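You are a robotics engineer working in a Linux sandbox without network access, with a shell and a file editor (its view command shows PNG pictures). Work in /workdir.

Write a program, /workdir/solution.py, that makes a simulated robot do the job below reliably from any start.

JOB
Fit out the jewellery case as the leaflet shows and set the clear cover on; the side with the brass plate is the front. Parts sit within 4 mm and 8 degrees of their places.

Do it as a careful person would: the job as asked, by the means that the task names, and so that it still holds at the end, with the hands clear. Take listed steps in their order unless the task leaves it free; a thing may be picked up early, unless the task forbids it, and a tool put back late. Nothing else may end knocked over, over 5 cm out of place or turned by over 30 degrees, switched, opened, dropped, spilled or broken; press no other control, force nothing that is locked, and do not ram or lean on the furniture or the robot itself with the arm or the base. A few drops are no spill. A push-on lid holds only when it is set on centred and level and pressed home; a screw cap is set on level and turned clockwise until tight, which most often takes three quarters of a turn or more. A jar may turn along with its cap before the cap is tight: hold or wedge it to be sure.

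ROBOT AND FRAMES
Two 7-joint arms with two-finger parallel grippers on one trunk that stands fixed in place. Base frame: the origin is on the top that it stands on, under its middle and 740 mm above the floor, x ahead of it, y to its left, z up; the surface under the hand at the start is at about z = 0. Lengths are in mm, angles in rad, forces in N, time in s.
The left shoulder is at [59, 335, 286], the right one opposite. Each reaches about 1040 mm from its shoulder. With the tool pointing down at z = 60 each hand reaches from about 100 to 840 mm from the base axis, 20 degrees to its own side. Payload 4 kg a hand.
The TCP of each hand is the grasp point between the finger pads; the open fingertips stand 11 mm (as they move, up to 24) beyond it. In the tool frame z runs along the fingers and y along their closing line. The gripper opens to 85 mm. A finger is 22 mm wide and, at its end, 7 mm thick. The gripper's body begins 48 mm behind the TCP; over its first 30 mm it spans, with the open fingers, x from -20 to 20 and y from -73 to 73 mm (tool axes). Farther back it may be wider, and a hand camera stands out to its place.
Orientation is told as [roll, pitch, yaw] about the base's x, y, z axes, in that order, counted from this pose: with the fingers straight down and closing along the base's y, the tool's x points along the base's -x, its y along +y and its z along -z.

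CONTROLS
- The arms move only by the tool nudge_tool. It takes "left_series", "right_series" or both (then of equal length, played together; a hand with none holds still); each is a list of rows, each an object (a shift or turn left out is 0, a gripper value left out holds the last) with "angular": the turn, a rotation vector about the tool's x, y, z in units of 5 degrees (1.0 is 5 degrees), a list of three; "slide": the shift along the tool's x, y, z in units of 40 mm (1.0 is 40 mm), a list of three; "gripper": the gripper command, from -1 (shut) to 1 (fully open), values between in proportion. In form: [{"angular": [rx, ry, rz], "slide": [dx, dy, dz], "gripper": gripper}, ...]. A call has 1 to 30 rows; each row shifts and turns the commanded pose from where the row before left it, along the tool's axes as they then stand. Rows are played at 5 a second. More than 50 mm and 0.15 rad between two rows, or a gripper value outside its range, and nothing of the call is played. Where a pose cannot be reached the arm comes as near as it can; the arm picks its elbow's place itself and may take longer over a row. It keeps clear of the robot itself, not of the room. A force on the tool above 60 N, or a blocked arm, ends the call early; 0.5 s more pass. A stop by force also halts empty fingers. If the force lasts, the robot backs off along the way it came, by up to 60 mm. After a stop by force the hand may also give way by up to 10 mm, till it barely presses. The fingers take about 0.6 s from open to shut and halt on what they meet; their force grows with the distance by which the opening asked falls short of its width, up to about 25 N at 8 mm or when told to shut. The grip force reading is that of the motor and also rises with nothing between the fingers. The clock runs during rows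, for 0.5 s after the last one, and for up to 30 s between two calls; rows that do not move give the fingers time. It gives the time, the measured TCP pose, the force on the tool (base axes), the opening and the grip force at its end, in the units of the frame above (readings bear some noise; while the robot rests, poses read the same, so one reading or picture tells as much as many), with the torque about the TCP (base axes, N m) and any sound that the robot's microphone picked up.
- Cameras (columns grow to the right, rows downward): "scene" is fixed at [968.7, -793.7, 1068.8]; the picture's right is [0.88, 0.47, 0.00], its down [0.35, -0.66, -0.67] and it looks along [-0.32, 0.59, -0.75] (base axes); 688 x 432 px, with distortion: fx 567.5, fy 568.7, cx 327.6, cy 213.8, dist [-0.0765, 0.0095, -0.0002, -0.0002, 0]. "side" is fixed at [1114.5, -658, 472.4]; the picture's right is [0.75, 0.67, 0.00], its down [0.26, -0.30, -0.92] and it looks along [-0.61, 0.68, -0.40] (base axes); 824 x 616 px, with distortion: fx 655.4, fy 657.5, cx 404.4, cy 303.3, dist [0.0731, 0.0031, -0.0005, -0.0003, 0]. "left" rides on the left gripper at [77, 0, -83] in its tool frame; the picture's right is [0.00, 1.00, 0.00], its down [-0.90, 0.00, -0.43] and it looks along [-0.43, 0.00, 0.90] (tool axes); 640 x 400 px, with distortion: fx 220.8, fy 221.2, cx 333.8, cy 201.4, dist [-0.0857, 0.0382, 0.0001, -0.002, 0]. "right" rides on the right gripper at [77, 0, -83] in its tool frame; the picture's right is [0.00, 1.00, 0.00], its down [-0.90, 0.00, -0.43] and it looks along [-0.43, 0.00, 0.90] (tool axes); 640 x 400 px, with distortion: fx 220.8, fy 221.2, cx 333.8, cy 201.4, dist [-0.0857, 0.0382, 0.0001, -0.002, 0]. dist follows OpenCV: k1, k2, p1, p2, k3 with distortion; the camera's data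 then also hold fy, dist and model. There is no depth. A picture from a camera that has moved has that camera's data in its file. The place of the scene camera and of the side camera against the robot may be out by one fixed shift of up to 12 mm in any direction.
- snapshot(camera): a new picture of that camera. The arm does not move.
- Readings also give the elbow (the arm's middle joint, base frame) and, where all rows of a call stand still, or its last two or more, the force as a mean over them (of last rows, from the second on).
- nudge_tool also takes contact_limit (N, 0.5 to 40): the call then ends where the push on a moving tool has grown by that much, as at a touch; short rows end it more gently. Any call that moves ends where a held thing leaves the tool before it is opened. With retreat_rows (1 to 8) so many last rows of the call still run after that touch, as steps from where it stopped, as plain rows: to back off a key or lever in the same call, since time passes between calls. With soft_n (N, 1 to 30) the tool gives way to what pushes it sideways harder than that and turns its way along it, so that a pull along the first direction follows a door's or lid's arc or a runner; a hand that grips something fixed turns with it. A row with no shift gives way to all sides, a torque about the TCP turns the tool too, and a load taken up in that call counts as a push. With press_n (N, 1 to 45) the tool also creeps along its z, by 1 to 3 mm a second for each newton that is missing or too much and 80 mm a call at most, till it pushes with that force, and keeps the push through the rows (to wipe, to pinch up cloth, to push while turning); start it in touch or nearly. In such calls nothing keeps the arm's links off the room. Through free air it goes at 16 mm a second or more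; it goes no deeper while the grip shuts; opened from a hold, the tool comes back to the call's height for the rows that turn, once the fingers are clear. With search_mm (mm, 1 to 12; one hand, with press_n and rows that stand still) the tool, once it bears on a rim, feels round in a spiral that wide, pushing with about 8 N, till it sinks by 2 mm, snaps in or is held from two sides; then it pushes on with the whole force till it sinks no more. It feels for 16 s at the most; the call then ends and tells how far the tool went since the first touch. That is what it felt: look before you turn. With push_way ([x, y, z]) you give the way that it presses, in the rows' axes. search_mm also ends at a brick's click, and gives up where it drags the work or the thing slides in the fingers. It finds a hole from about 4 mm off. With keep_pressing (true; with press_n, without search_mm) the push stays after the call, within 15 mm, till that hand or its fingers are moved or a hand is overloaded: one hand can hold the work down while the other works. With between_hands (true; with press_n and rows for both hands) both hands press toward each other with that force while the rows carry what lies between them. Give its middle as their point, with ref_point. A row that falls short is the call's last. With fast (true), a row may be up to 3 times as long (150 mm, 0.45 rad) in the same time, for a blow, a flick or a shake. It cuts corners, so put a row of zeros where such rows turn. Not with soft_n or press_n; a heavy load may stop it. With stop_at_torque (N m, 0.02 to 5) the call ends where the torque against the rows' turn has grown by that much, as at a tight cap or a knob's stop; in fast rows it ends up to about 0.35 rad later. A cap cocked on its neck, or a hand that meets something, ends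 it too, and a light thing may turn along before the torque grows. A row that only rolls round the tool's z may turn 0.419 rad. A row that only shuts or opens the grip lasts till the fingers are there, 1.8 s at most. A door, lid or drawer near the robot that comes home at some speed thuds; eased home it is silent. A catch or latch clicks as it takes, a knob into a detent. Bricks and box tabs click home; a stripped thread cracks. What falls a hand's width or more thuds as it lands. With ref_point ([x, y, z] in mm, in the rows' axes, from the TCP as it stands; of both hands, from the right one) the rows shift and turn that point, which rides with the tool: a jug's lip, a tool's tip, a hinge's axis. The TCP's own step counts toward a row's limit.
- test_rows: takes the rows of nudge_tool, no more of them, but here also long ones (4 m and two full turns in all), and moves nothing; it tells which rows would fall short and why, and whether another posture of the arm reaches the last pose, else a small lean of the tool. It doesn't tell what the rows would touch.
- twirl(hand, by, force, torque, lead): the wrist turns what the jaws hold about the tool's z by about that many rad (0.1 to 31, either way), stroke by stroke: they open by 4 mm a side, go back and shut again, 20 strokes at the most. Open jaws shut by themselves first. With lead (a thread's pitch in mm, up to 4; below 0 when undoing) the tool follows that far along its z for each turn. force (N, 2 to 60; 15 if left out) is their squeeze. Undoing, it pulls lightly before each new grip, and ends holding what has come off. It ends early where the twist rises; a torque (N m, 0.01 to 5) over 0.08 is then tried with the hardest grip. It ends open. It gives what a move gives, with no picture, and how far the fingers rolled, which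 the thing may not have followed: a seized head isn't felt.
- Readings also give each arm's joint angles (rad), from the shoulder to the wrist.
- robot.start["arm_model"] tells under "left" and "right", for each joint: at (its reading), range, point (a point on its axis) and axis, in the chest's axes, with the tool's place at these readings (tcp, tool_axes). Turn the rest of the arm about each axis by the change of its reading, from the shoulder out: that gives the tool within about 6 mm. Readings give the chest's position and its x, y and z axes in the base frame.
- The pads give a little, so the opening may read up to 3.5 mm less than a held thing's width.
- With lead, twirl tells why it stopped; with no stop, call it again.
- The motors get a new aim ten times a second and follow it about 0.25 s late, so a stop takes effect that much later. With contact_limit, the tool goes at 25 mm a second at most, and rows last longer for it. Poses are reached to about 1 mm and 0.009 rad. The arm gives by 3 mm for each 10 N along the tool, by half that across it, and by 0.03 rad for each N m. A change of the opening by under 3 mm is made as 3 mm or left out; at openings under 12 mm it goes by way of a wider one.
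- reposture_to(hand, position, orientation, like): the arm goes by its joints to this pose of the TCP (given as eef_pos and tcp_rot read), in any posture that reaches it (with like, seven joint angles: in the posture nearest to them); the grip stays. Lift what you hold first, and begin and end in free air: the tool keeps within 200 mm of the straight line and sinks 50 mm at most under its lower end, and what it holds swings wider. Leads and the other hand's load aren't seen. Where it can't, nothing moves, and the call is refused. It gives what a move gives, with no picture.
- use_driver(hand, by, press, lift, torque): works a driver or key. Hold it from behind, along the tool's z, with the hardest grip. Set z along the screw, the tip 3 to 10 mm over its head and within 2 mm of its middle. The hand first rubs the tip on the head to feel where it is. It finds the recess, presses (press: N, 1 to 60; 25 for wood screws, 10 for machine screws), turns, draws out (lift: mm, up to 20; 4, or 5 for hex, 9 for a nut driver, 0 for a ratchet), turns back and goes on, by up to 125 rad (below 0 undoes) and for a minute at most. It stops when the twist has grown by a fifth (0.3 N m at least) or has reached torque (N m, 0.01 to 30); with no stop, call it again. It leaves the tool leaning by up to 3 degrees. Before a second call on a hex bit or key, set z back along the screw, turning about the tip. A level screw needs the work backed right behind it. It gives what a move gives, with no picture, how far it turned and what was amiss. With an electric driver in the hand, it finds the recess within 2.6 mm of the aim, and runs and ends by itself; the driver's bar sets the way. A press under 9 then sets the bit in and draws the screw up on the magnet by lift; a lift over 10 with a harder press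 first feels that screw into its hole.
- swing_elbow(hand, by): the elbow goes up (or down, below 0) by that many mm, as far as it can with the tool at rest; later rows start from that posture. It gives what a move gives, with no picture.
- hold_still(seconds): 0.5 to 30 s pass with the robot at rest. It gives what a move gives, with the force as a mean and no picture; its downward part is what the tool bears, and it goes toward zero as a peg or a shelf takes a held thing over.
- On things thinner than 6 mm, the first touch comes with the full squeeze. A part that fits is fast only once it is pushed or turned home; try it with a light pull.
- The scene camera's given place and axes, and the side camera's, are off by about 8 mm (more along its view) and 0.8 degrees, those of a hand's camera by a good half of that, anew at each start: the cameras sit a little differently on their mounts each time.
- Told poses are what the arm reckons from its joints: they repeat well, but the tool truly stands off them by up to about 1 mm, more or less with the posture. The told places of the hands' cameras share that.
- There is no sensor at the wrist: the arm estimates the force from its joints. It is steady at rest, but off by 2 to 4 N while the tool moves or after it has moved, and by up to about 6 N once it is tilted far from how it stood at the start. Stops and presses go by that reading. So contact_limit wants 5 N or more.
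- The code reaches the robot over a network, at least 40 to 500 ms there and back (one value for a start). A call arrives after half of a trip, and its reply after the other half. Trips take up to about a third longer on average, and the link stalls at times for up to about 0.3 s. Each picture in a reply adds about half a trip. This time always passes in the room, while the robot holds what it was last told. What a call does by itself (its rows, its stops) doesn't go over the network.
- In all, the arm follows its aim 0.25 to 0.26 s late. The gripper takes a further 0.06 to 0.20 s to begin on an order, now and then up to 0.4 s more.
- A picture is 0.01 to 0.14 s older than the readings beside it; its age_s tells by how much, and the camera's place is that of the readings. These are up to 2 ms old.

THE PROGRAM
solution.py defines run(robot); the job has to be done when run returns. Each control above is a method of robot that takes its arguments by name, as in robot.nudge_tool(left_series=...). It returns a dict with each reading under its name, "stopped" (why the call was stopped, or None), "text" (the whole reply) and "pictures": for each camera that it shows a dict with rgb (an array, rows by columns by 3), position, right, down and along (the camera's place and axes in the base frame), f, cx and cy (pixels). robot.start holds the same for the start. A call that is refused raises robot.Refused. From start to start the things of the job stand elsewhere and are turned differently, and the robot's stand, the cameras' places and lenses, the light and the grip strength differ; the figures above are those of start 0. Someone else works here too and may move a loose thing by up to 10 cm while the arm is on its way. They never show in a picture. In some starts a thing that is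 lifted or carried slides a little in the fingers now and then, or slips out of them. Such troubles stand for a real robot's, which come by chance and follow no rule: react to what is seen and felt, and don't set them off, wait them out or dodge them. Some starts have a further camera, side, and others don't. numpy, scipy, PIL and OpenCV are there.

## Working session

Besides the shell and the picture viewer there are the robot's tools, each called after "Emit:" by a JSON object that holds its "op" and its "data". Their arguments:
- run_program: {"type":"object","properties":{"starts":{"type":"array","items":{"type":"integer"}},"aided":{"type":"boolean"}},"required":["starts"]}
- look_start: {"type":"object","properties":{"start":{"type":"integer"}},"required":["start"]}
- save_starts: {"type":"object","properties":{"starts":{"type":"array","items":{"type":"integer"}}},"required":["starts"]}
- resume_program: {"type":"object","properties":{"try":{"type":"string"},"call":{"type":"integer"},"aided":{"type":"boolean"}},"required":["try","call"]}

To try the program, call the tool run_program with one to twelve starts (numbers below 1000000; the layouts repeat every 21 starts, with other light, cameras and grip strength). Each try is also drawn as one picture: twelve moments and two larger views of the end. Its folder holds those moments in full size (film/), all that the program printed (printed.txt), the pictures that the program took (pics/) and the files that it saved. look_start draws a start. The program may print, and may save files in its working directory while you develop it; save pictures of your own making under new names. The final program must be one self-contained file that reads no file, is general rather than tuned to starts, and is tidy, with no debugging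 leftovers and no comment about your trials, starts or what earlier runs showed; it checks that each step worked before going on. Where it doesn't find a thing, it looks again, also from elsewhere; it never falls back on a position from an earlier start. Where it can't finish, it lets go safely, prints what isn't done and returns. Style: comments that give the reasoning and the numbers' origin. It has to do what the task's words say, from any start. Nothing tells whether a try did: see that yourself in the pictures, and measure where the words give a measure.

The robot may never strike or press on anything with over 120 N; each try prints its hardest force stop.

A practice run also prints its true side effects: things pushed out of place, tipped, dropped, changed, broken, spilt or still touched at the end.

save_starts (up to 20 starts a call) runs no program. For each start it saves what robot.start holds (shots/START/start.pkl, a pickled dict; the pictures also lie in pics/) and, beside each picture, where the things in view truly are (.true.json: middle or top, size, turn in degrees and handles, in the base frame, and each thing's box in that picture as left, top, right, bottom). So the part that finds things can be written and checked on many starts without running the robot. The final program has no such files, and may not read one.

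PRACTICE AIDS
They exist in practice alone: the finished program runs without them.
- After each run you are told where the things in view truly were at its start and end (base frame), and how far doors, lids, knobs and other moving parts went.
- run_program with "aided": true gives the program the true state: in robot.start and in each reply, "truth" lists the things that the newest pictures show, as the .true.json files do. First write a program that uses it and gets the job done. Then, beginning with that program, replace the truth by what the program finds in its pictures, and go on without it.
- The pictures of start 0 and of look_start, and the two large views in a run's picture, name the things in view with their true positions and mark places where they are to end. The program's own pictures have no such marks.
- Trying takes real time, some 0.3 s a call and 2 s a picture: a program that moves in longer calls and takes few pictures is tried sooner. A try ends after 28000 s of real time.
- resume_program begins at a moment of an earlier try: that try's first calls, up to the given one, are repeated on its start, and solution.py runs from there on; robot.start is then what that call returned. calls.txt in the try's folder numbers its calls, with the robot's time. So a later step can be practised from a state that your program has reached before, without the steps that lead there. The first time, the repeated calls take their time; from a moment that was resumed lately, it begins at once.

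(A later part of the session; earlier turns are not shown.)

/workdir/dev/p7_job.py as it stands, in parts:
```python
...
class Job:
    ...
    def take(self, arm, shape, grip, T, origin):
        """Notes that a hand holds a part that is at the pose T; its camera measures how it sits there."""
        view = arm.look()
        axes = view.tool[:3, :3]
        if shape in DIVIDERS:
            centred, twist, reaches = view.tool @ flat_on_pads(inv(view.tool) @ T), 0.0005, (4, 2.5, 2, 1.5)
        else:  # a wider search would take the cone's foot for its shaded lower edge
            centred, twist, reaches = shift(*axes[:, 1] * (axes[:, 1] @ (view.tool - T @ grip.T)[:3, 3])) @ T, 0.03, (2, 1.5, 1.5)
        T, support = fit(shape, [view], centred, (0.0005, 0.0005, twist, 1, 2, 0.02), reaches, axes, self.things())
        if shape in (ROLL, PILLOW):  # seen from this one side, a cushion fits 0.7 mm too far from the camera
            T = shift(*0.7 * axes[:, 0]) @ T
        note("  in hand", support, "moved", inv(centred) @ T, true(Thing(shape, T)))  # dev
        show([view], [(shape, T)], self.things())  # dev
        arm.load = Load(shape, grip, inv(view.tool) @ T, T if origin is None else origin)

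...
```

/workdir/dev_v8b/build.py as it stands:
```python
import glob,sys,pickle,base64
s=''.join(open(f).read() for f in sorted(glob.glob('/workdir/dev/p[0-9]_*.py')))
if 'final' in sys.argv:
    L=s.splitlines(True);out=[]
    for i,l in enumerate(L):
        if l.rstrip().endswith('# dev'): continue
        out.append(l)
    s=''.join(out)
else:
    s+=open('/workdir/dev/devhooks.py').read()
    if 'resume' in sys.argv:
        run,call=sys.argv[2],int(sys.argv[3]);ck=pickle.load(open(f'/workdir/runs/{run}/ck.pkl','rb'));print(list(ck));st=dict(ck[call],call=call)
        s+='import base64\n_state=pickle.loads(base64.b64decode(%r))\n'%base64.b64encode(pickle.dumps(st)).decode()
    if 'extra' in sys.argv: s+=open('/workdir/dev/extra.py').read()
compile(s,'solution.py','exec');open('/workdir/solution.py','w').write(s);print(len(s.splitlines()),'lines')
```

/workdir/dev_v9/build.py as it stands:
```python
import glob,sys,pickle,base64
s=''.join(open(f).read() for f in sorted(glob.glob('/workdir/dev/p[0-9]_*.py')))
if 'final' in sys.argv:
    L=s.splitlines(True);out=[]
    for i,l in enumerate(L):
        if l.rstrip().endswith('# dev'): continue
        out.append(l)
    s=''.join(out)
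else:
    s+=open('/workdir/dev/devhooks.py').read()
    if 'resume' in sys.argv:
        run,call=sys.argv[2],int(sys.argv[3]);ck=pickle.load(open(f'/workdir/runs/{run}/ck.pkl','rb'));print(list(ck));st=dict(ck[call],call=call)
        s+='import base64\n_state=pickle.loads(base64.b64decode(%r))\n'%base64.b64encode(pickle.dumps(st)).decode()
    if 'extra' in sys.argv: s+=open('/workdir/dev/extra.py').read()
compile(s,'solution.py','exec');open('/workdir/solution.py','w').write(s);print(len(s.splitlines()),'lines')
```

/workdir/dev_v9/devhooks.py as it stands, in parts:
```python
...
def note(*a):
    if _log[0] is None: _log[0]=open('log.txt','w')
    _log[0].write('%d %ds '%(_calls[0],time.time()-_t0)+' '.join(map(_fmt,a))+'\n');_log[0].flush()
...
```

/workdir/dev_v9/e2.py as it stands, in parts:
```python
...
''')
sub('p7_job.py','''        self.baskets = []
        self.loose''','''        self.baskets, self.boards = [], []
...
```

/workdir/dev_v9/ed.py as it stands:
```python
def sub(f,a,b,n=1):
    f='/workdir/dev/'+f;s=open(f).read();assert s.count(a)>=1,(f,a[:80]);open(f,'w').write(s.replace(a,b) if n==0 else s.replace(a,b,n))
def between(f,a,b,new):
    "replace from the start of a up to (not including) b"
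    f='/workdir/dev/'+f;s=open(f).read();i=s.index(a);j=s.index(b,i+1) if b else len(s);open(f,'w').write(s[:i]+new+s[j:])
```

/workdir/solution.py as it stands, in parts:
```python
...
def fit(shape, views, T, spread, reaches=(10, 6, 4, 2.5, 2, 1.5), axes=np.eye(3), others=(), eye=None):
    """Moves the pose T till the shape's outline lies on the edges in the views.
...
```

```bash
cd /workdir; cat dev/p3_see.py dev/p6_grips.py | grep -v "# dev$"
```

```text
# ---------------------------------------------------------------------------------- pictures

class Eye:
    """What is known about one hand's camera at this start."""

    def __init__(self):
        self.fix = np.eye(4)  # from its told pose to its true one
        self.doubt = 7.0      # how far off it may still be
        self.table = None     # the table's colour as it sees it, for its white balance


class View:
    """One picture of a hand's camera, with the tool's pose and opening at the time."""

    def __init__(self, picture, eye, tool, gap):
        # The tool's reading strays by up to 1 mm against the camera's, so a held part is tied to the latter.
        self.eye, self.gap, self.tool = eye, gap, pose(picture["position"], tool[:3, :3]) @ shift(*-CAMERA)
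        self.rgb = np.asarray(picture["rgb"], np.float32)
        axes = np.stack([picture["right"], picture["down"], picture["along"]], axis=1)
        self.told = pose(picture["position"], Rotation.from_matrix(axes).as_matrix())
        self.focal = np.array([picture["f"], picture.get("fy", picture["f"])])
        self.centre = np.array([picture["cx"], picture["cy"]])
        self.dist = picture.get("dist", (0, 0, 0, 0, 0))
        self.maps = {}
        if eye.table is None:
            eye.table = self.table_colour()

    @property
    def pose(self):
        return self.told @ self.eye.fix

    def pixels(self, local):
        """Where points given in the camera's frame show, by OpenCV's lens model."""
        k1, k2, p1, p2, k3 = self.dist
        x, y = np.moveaxis(np.clip(local[..., :2] / np.maximum(local[..., 2:], 1.0), -3, 3), -1, 0)
        r2 = x * x + y * y
        radial = 1 + r2 * (k1 + r2 * (k2 + r2 * k3))
        bent = (x * radial + 2 * p1 * x * y + p2 * (r2 + 2 * x * x),
                y * radial + p1 * (r2 + 2 * y * y) + 2 * p2 * x * y)
        return np.stack(bent, axis=-1) * self.focal + self.centre

    def project(self, points):
        return self.pixels(apply(inv(self.pose), points))

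    @staticmethod
    def read(image, pixels):
        """An image's values at pixels, interpolated; 0 outside."""
        flat = pixels.reshape(-1, 2).astype(np.float32)
        grid = np.resize(flat, (len(flat) // 1024 + 1, 1024, 2))  # remap takes only so many columns
        values = cv2.remap(image, grid, None, cv2.INTER_LINEAR).reshape(-1, *image.shape[2:])
        return values[:len(flat)].reshape(pixels.shape[:-1] + image.shape[2:])

    def silhouette(self, solids, T):
        """A picture that is 1 where solids at the pose T show."""
        mask = np.zeros(self.rgb.shape[:2], np.float32)
        for solid in solids:
            local = apply(inv(self.pose) @ T, solid.wire)
            pixels = self.pixels(local[local[:, 2] > 25]).clip(-900, 1500).astype(np.int32)
            if len(pixels):
                cv2.fillConvexPoly(mask, cv2.convexHull(pixels), 1)
        return mask

    def free(self, pixels):
        """Which pixels lie in the picture and clear of the hand's own fingers."""
        key = "free", self.eye.doubt
        if key not in self.maps:
            size = 2 * round(2.5 * self.eye.doubt) + 1  # a millimetre at the fingers is 2.5 pixels
            hidden = cv2.dilate(self.silhouette(gripper(self.gap), self.tool), np.ones((size, size)))
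            self.maps[key] = np.pad(1 - hidden[4:-4, 4:-4], 4)
        return self.read(self.maps[key], pixels) > 0.9

    def table_colour(self):
        """The median of the bright, warm pixels over the strip where the kit is laid out."""
        x, y = np.meshgrid(np.arange(330, 640, 6), np.arange(-450, 600, 6))
        pixels = self.project(np.stack([x, y, 0 * x], axis=-1).reshape(-1, 3))
        logs = np.log(self.read(self.rgb, pixels[self.free(pixels)]) + 6)
        warm = (logs[:, 0] - logs[:, 2] > 0.2) & (logs[:, 1] - logs[:, 2] > 0.1)
        bright = logs[:, 1] > np.percentile(logs[:, 1], 55)
        return np.median(logs[warm & bright] if (warm & bright).sum() > 50 else logs[bright], axis=0)

    def ratios(self):
        """Log ratios against the table's colour: red - green, blue - green, and green."""
        rgb = cv2.GaussianBlur(self.rgb, (0, 0), 0.7)
        logs = np.log(rgb + 6) - self.eye.table
        red, blue, light = logs[..., 0] - logs[..., 1], logs[..., 2] - logs[..., 1], logs[..., 1]
        # In bright light a pillow's red is cut off at 255; nothing else that bright has as much blue.
        red[(rgb[..., 0] > 247) & (rgb[..., 1] < 245) & (blue > 0.28)] = 0.18
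        table = light[(abs(red) < 0.05) & (abs(blue) < 0.07) & (light > -0.5)]
        return red, blue, light - (np.percentile(table, 70) if len(table) > 3000 else 0)  # the exposure varies

    def likeness(self, colour):
        """How much each pixel looks like a material, from 0 to 1.

        The ratios measure: rolls (-.7, .23, -.3), pillows (.18, .37, 0), the knob (.11, .31, -.5),
        the lining (.33, .42, -.9), boards (-.18, .31, -.6), the cone (-.12, .2, .15). A divider's
        upturned faces are cream (-.08, .12, .1); its upright ones are as tan as the table.
        """
        if colour not in self.maps:
            red, blue, light = self.ratios
            magenta = ramp(red, -0.02, 0.1) * ramp(blue, 0.14, 0.28)
            self.maps[colour] = {
                "teal": lambda: ramp(red + 0.6 * blue, -0.11, -0.28),
                "pink": lambda: magenta * (0.6 + 0.4 * ramp(light, -1.1, -0.4)),
                "light pink": lambda: magenta * ramp(light, -0.95, -0.5),
                "red": lambda: ramp(red, -0.5, 0.5),  # the glass knob reddens whatever is behind it
                "pale": lambda: ramp(red, 0.1, 0.02) * ramp(red, -0.4, -0.3) * ramp(light, -1.3, -0.9),
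                "dark": lambda: np.max([ramp(light, -0.1, -1.0), magenta, self.likeness("teal")], axis=0),
                "white": lambda: ramp(light, -0.5, -0.05) * ramp(blue, 0.06, 0.15) * ramp(red, 0.04, -0.03),
                "board": lambda: ramp(red, -0.05, -0.12) * ramp(red, -0.4, -0.3) * ramp(blue, 0.18, 0.26),
                "tan": lambda: ramp(blue, 0.27, 0.15) * ramp(red, -0.25, -0.15) * ramp(light, -1.6, -1.1),
                "bare": lambda: np.maximum(self.likeness("board") * ramp(blue, 0.5, 0.42),
                                           self.likeness("tan") * ramp(light, -0.35, -0.2)),
                "cream": lambda: (ramp(blue - red, 0.06, 0.14) * ramp(red, 0.03, -0.02) * ramp(light, -1.0, -0.7)
                                  * np.maximum(ramp(blue - red, 0.38, 0.28), ramp(light, -0.1, 0.1))),
                # A board's edge blurs to cream too, in a line that the opening removes.
                "wood": lambda: np.maximum(0.55 * self.likeness("tan"),
                                           cv2.morphologyEx(self.likeness("cream"), cv2.MORPH_OPEN, np.ones((3, 3)))),
            }[colour]().astype(np.float32)
        return self.maps[colour]


def find_edges(view, shape, T, reach, others=()):
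    """Looks within reach pixels of the outline of shape at pose T for the picture's edges.

    A wide search takes only the contour, where the shape's material ends. A narrow one takes any
    change of colour, which places an edge without bias. others are things that may hide it.
    Gives, for all samples in sight: their indices, normals in the picture, offsets, and strengths.
    """
    camera = view.pose[:3, 3]
    index, across, contour = shape.outline(apply(inv(T), camera), 1 / view.focal[0])
    points = shape.points[index]
    world = apply(T, points)
    pixels = view.project(world)
    tangent = view.project(apply(T, points + 0.1 * shape.along[index])) - pixels
    normal = unit(tangent[:, ::-1] * (1, -1))
    normal *= np.sign(((view.project(apply(T, points + 0.1 * across)) - pixels) * normal).sum(axis=1))[:, None]
    wide = reach > 3 and shape.colour != "glass"
    keep = view.free(pixels) & (contour | (not wide))
    for other in others:
        if other.shape is not COVER and other.near_sight(camera, apply(T, shape.middle), shape.radius):
            back = inv(other.T)
            for nudge in (-1.5, 1.5):
                beside = world + nudge * across @ T[:3, :3].T
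                keep &= ~other.shape.blocks(apply(back, camera), apply(back, beside), 0.97)
    index, pixels, normal = index[keep], pixels[keep], normal[keep]

    steps = np.arange(-reach - 1.5, reach + 1.51, 0.5)
    lines = pixels[:, None] + steps[:, None] * normal[:, None]
    image = view.likeness(shape.colour) if wide else view.rgb
    sideways = normal[:, None, ::-1] * (1, -1)
    profile = sum(view.read(image, lines + k * sideways) for k in (-1.5, 0, 1.5)) / 3
    change = profile[:, 4:] - profile[:, :-4]  # over 2 pixels, about the width of the blur
    strength = -60 * change if wide else norm(change, axis=-1)
    steps = steps[2:-2]
    peak = (strength[:, 1:-1] >= strength[:, :-2]) & (strength[:, 1:-1] >= strength[:, 2:])
    merit = peak * strength[:, 1:-1] * np.exp(-0.5 * (steps[1:-1] / reach) ** 2)
    best, rows = merit.argmax(axis=1) + 1, np.arange(len(index))
    before, top, after = (strength[rows, best + k] for k in (-1, 0, 1))
    offset = steps[best] + 0.25 * np.clip((before - after) / np.minimum(before - 2 * top + after, -1e-6), -2, 2)
    found = peak[rows, best - 1] & view.free(pixels + offset[:, None] * normal)
    return index, normal, offset, np.where(found, np.maximum(top, 0), 0)


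# Spreads of a pose: three turns, three shifts. Hundreds of samples outweigh all but very small ones.
FREE = (0.3, 0.3, 0.5, 50, 50, 20)
FLAT = (0.0005, 0.0005, 0.5, 50, 50, 0.02)   # flat on something of known height
UPRIGHT = (0.002, 0.002, 0.5, 50, 50, 0.5)   # the same, with room for the arm's own error
ROUND = (0.002, 0.002, 0.002, 50, 50, 15)    # a ball, whose turn doesn't show
MOUNT = (0.01, 0.01, 0.01, 4, 4, 8)          # a hand's camera: 0.5 degrees and 4 mm, more along its view


def fit(shape, views, T, spread, reaches=(10, 6, 4, 2.5, 2, 1.5), axes=np.eye(3), others=(), eye=None):
    """Moves the pose T till the shape's outline lies on the edges in the views.

    spread tells how far it may go, about and along axes. With eye, that camera's place on its
    mount is fitted too. Gives the pose and the share of the outline that lies on an edge.
    """
    prior, support = T, 0.0
    stiffness = 1 / np.square(np.r_[spread, MOUNT if eye else [1e-6] * 6])
    for reach in reaches:
        matches = [(view, *find_edges(view, shape, T, reach, others)) for view in views]
        aims = [view.project(apply(T, shape.points[index])) + offset[:, None] * normal
                for view, index, normal, offset, _ in matches]
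        for width in (reach, 0.5 * reach, 0.3 * reach):
            gone = np.zeros(12)
            gone[:6] = np.r_[rotvec(T @ inv(prior)) @ axes, (T - prior)[:3, 3] @ axes]
            if eye:
                gone[6:] = np.r_[rotvec(eye.fix), eye.fix[:3, 3]]
            matrix, pull, hits = np.diag(stiffness), -stiffness * gone, []
            for (view, index, normal, _, strength), aim in zip(matches, aims):
                world = apply(T, shape.points[index])
                local = apply(inv(view.pose), world)
                pixels = view.pixels(local)
                miss = ((aim - pixels) * normal).sum(axis=1)
                slope = np.stack([((view.pixels(local + step) - pixels) * normal).sum(axis=1) * 100
                                  for step in np.eye(3) / 100], axis=1)
                outer = slope @ view.pose[:3, :3].T
                jacobian = np.hstack([np.cross(world - T[:3, 3], outer) @ axes, outer @ axes,
                                      -np.cross(local, slope), -slope])
                # Neighbouring samples err alike, so each counts as a 1 pixel measurement at best.
                weight = ramp(strength, 3, 20) / (1 + (miss / width) ** 2) ** 2
                matrix += jacobian.T @ (jacobian * weight[:, None])
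                pull += jacobian.T @ (weight * miss)
                hits.append((strength > 5) & (abs(miss) < max(1.0, 0.3 * reach)))
            step = np.linalg.solve(matrix, pull)
            T = pose(T[:3, 3] + axes @ step[3:6], turn(*axes @ step[:3])[:3, :3] @ T[:3, :3])
            if eye:
                eye.fix = eye.fix @ shift(*step[9:]) @ turn(*step[6:9])
            hits = np.concatenate(hits)
            support = hits.sum() / max(len(hits), 25)
    return T, support


def crispness(shape, view, T):
    """How strong the edges right under an outline are: it tells which of two close edges is which."""
    _, _, offset, strength = find_edges(view, shape, T, 1.5)
    return (strength * np.exp(-offset ** 2)).sum()


def least_support(shape, views, T, others=()):
    """The share of an outline that lies on edges, of its worse direction: low if a fit slid along the other."""
    hits, ways = [], []
    for view in views:
        index, _, offset, strength = find_edges(view, shape, T, 1.5, others)
        hits.extend((strength > 10) & (abs(offset) < 1.2))
        ways.extend(np.argmax(abs(shape.along[index]), axis=1))
    hits, ways = np.array(hits), np.array(ways)
    return min((hits[ways == k].mean() for k in (0, 1) if (ways == k).sum() >= 15), default=0.0)


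# -------------------------------------------------------------------------------------- grips

class Grip:
    """A way to hold a shape: the tool's pose in the shape's frame, and the width between the pads."""

    def __init__(self, closing, approach, tips, width, cost=0.0, seats=False, give=4.0, short=0.0):
        self.T = pose(tips - tip_reach(width) * approach, np.stack([np.cross(closing, approach), closing, approach], 1))
        self.width, self.cost = width, cost
        self.seats = seats  # whether the part can be put in the case like this
        self.give = give    # how much less than the width the opening may read
        self.short = short  # how far over its seat the part is when the fingertips meet the rim

    def holds(self, gap):
        return max(1.5, self.width - self.give) < gap < self.width + 4


@functools.lru_cache(None)
def grips(shape):
    x, y, z = axes = np.eye(3)
    if shape in (LONG, SHORT):
        # From above, between two crossings, with one end about under the camera; the posts that hold a
        # short one in the rack leave only its top half free there.
        ahead, tips = (25.5, -8) if shape is LONG else (-20, -1)
        by_top = [Grip(s * y, -z, (-s * ahead, 0, tips), 4, seats=True) for s in (-1, 1)]
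        return by_top + [Grip(s * y, -end * x, end * (shape.high[0] - 18) * x, 4) for s in (-1, 1) for end in (-1, 1)]
    if shape in (CONE, COVER):
        # By the shaft or the knob, with the tips past its axis; a tipped cone by the edges of its foot.
        middle, width = (22 * z, 19) if shape is CONE else (62 * z, 22)
        frames = [(turn(z=k * math.pi / 4) @ turn(x=tilt * DEG), k, abs(tilt)) for k in range(8) for tilt in range(-140, 141, 10)]
        return [Grip(T[:3, 0], -T[:3, 2], middle - 4 * abs(T[2, 1]) * T[:3, 2], width, k % 2, tilt <= 20) if tilt <= 60 else
                Grip(T[:3, 0], -T[:3, 2], 3 * z, 2 * abs(T[:3, 0]) @ shape.high)
                for T, k, tilt in frames if tilt <= 60 or shape is CONE and k % 2 == 0]
    found = []
    for k, sign, angle, depth in itertools.product(range(3), (-1, 1), np.arange(36) * 10 * DEG, (4, 11.5, 22)):
        approach = turn(*angle * axes[k])[:3, :3] @ axes[k - 1]
        surface = -shape.solids[0].span(np.zeros(3), -approach[None])[1] * approach
        tips = surface + depth * approach
        # A cell has no room for the fingers, so a part that is held deep slides down its last 11 mm alone.
        short = max(0, RIM - FLOOR - shape.high[2] - tips[2] + 11 * abs(approach[1]))
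        seats = k == 0 and depth > 4 and approach[2] < -0.93 and short < 13
        # A roll may then bounce off its wall; a pillow fills its cell, and turns easily in a shallow grip.
        cost = k + {4: 20, 11.5: 4 * (shape is PILLOW), 22: 4 * (shape is ROLL)}[depth]
        found.append(Grip(sign * axes[k], approach, tips, 2 * shape.high[k], cost, seats, 14 if shape is PILLOW else 4, short))
    return found


def scoops(thing):
    """Grips across a fallen divider, all along it but off its middle, so that the other hand has room.

    The fingertips reach the middle of its lower edge, or only its upper half if it stands steeply.
    Leaning by 12 degrees, the hand has one finger on a board and the other on the table.
    """
    shape, x, found = thing.shape, np.array([1.0, 0, 0]), []
    places = np.linspace(13, shape.high[0] - 5, round(shape.high[0] / 10))
    for tilt in (0, -12, 12):
        down = apply(turn(x=tilt * DEG), unit(-thing.T[2, :3] * (0, 1, 1)))
        across, edge = np.cross(x, down), shape.high[2] * abs(down[2])
        width = 2 * abs(across) @ shape.high  # the squeeze may turn it to any narrower one
        for cost, depth in enumerate([edge + 1.5, edge, edge / 2, 0][:4 if edge > 7 else 2]):
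            found += [Grip(sign * across, down, place * x + depth * down, width, 2 * cost + abs(place) / 25, give=width)
                      for place in (*places, *-places) for sign in (-1, 1)]
    return found


def uprighted(T):
    """A divider's pose, rolled about its length till its faces are plumb."""
    return T @ turn(x=-math.atan2(T[2, 1], T[2, 2]))


def flat_on_pads(held):
    """The pose in the tool's frame that a squeeze turns a divider to, when it comes to bear on its faces."""
    axis = np.cross(held[:3, 1] * np.sign(held[1, 1]), (0, 1, 0))
    return pose(held[:3, 3] * (1, 0, 1), (turn(*unit(axis) * math.asin(norm(axis))) @ held)[:3, :3])


@functools.lru_cache(None)
def hand_shape(gap, whole=False):
    """The gripper in the tool's frame; the whole hand takes in its knuckles, its camera, the box opposite and the wrist."""
    rest = [box((-20, 20), (-73, 73), (-104, -80)), box((38, 98), (-25, 25), (-125, -68)),
            box((-60, -38), (-20, 20), (-132, -82)), box((-45, 45), (-45, 45), (-350, -170))]
    return Shape("hand", "dark", gripper(gap) + rest * whole, spacing=50)


@functools.lru_cache(None)
def hand_points(gap):
    return np.vstack([solid.wire for solid in hand_shape(gap, True).solids])


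def way_in(T):
    """The way that the open fingers come down round a part: as plumb as their planes allow."""
    return unit(np.array([0, 0, -1]) + T[2, 1] * T[:3, 1])


def hands_apart(A, gap, B, other_gap):
    """The room between two hands at those tool poses and openings."""
    return hand_shape(other_gap, True).distance(apply(inv(B) @ A, hand_points(gap)[::2])).min()


def arms_apart(one, A, other, B):
    """Whether two arms at tool poses (arrays of them) keep clear: their links are up to 100 mm thick."""
    return norm(one.bones(A)[..., None, :] - other.bones(B)[..., None, :, :], axis=-1).min(axis=(-2, -1)) > 150


@functools.lru_cache(None)
def slants():
    """Tool poses at the origin, slanted so that a second hand has room beside them."""
    return np.array([pointing_down((0, 0, 0), yaw * DEG) @ turn(*tilt * DEG * axis) for yaw in range(0, 360, 15)
                     for axis in np.eye(3)[:2] for tilt in (-60, -45, -30, 30, 45, 60)])


def strain(arm, T):
    """How awkward tool poses (an array of them) are for an arm; infinite where they are out of reach."""
    wrist, tilt = arm.wrist(T), np.arccos(np.clip(-T[..., 2, 2], -1, 1))
    stretch = np.maximum(norm(wrist, axis=-1), norm(wrist + (0, 0, 50), axis=-1))  # with room to lift
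    slope, way, bend, roll = arm.posture(T)
    # A flatter upper arm grazes the leaflet; the other bounds leave leeway for the way there.
    possible = ((stretch < arm.REACH) & (norm(wrist, axis=-1) > 300) & (slope > 0.26) & (abs(way) < 1.75)
                & (bend > 0.5) & (bend < 1.9) & (abs(roll) < 2.2) & (tilt < 66 * DEG))
    return np.where(possible, tilt / (8 * DEG) + (roll / (90 * DEG)) ** 2 + 3 * ramp(slope, 0.6, 0.26), np.inf)
```

```bash
cd /workdir/dev; python3 - <<'P'
from ed import *
sub('p7_job.py','''        T, support = fit(shape, [view], centred,''','''        T, _ = fit(shape, [view], centred,''')
sub('p7_job.py','''note("  in hand", support, "moved"''','''note("  in hand", _, "moved"''')
P
cd /workdir; python3 dev/build.py final; python3 dev/lint.py; cp solution.py dev_v9/final_v10.py
```

```text
1775 lines
unused def run
go unused local {'attempt'}
hand_over unused local {'attempt'}
line_up unused local {'attempt'}
withdraw unused local {'attempt'}
135 13
```

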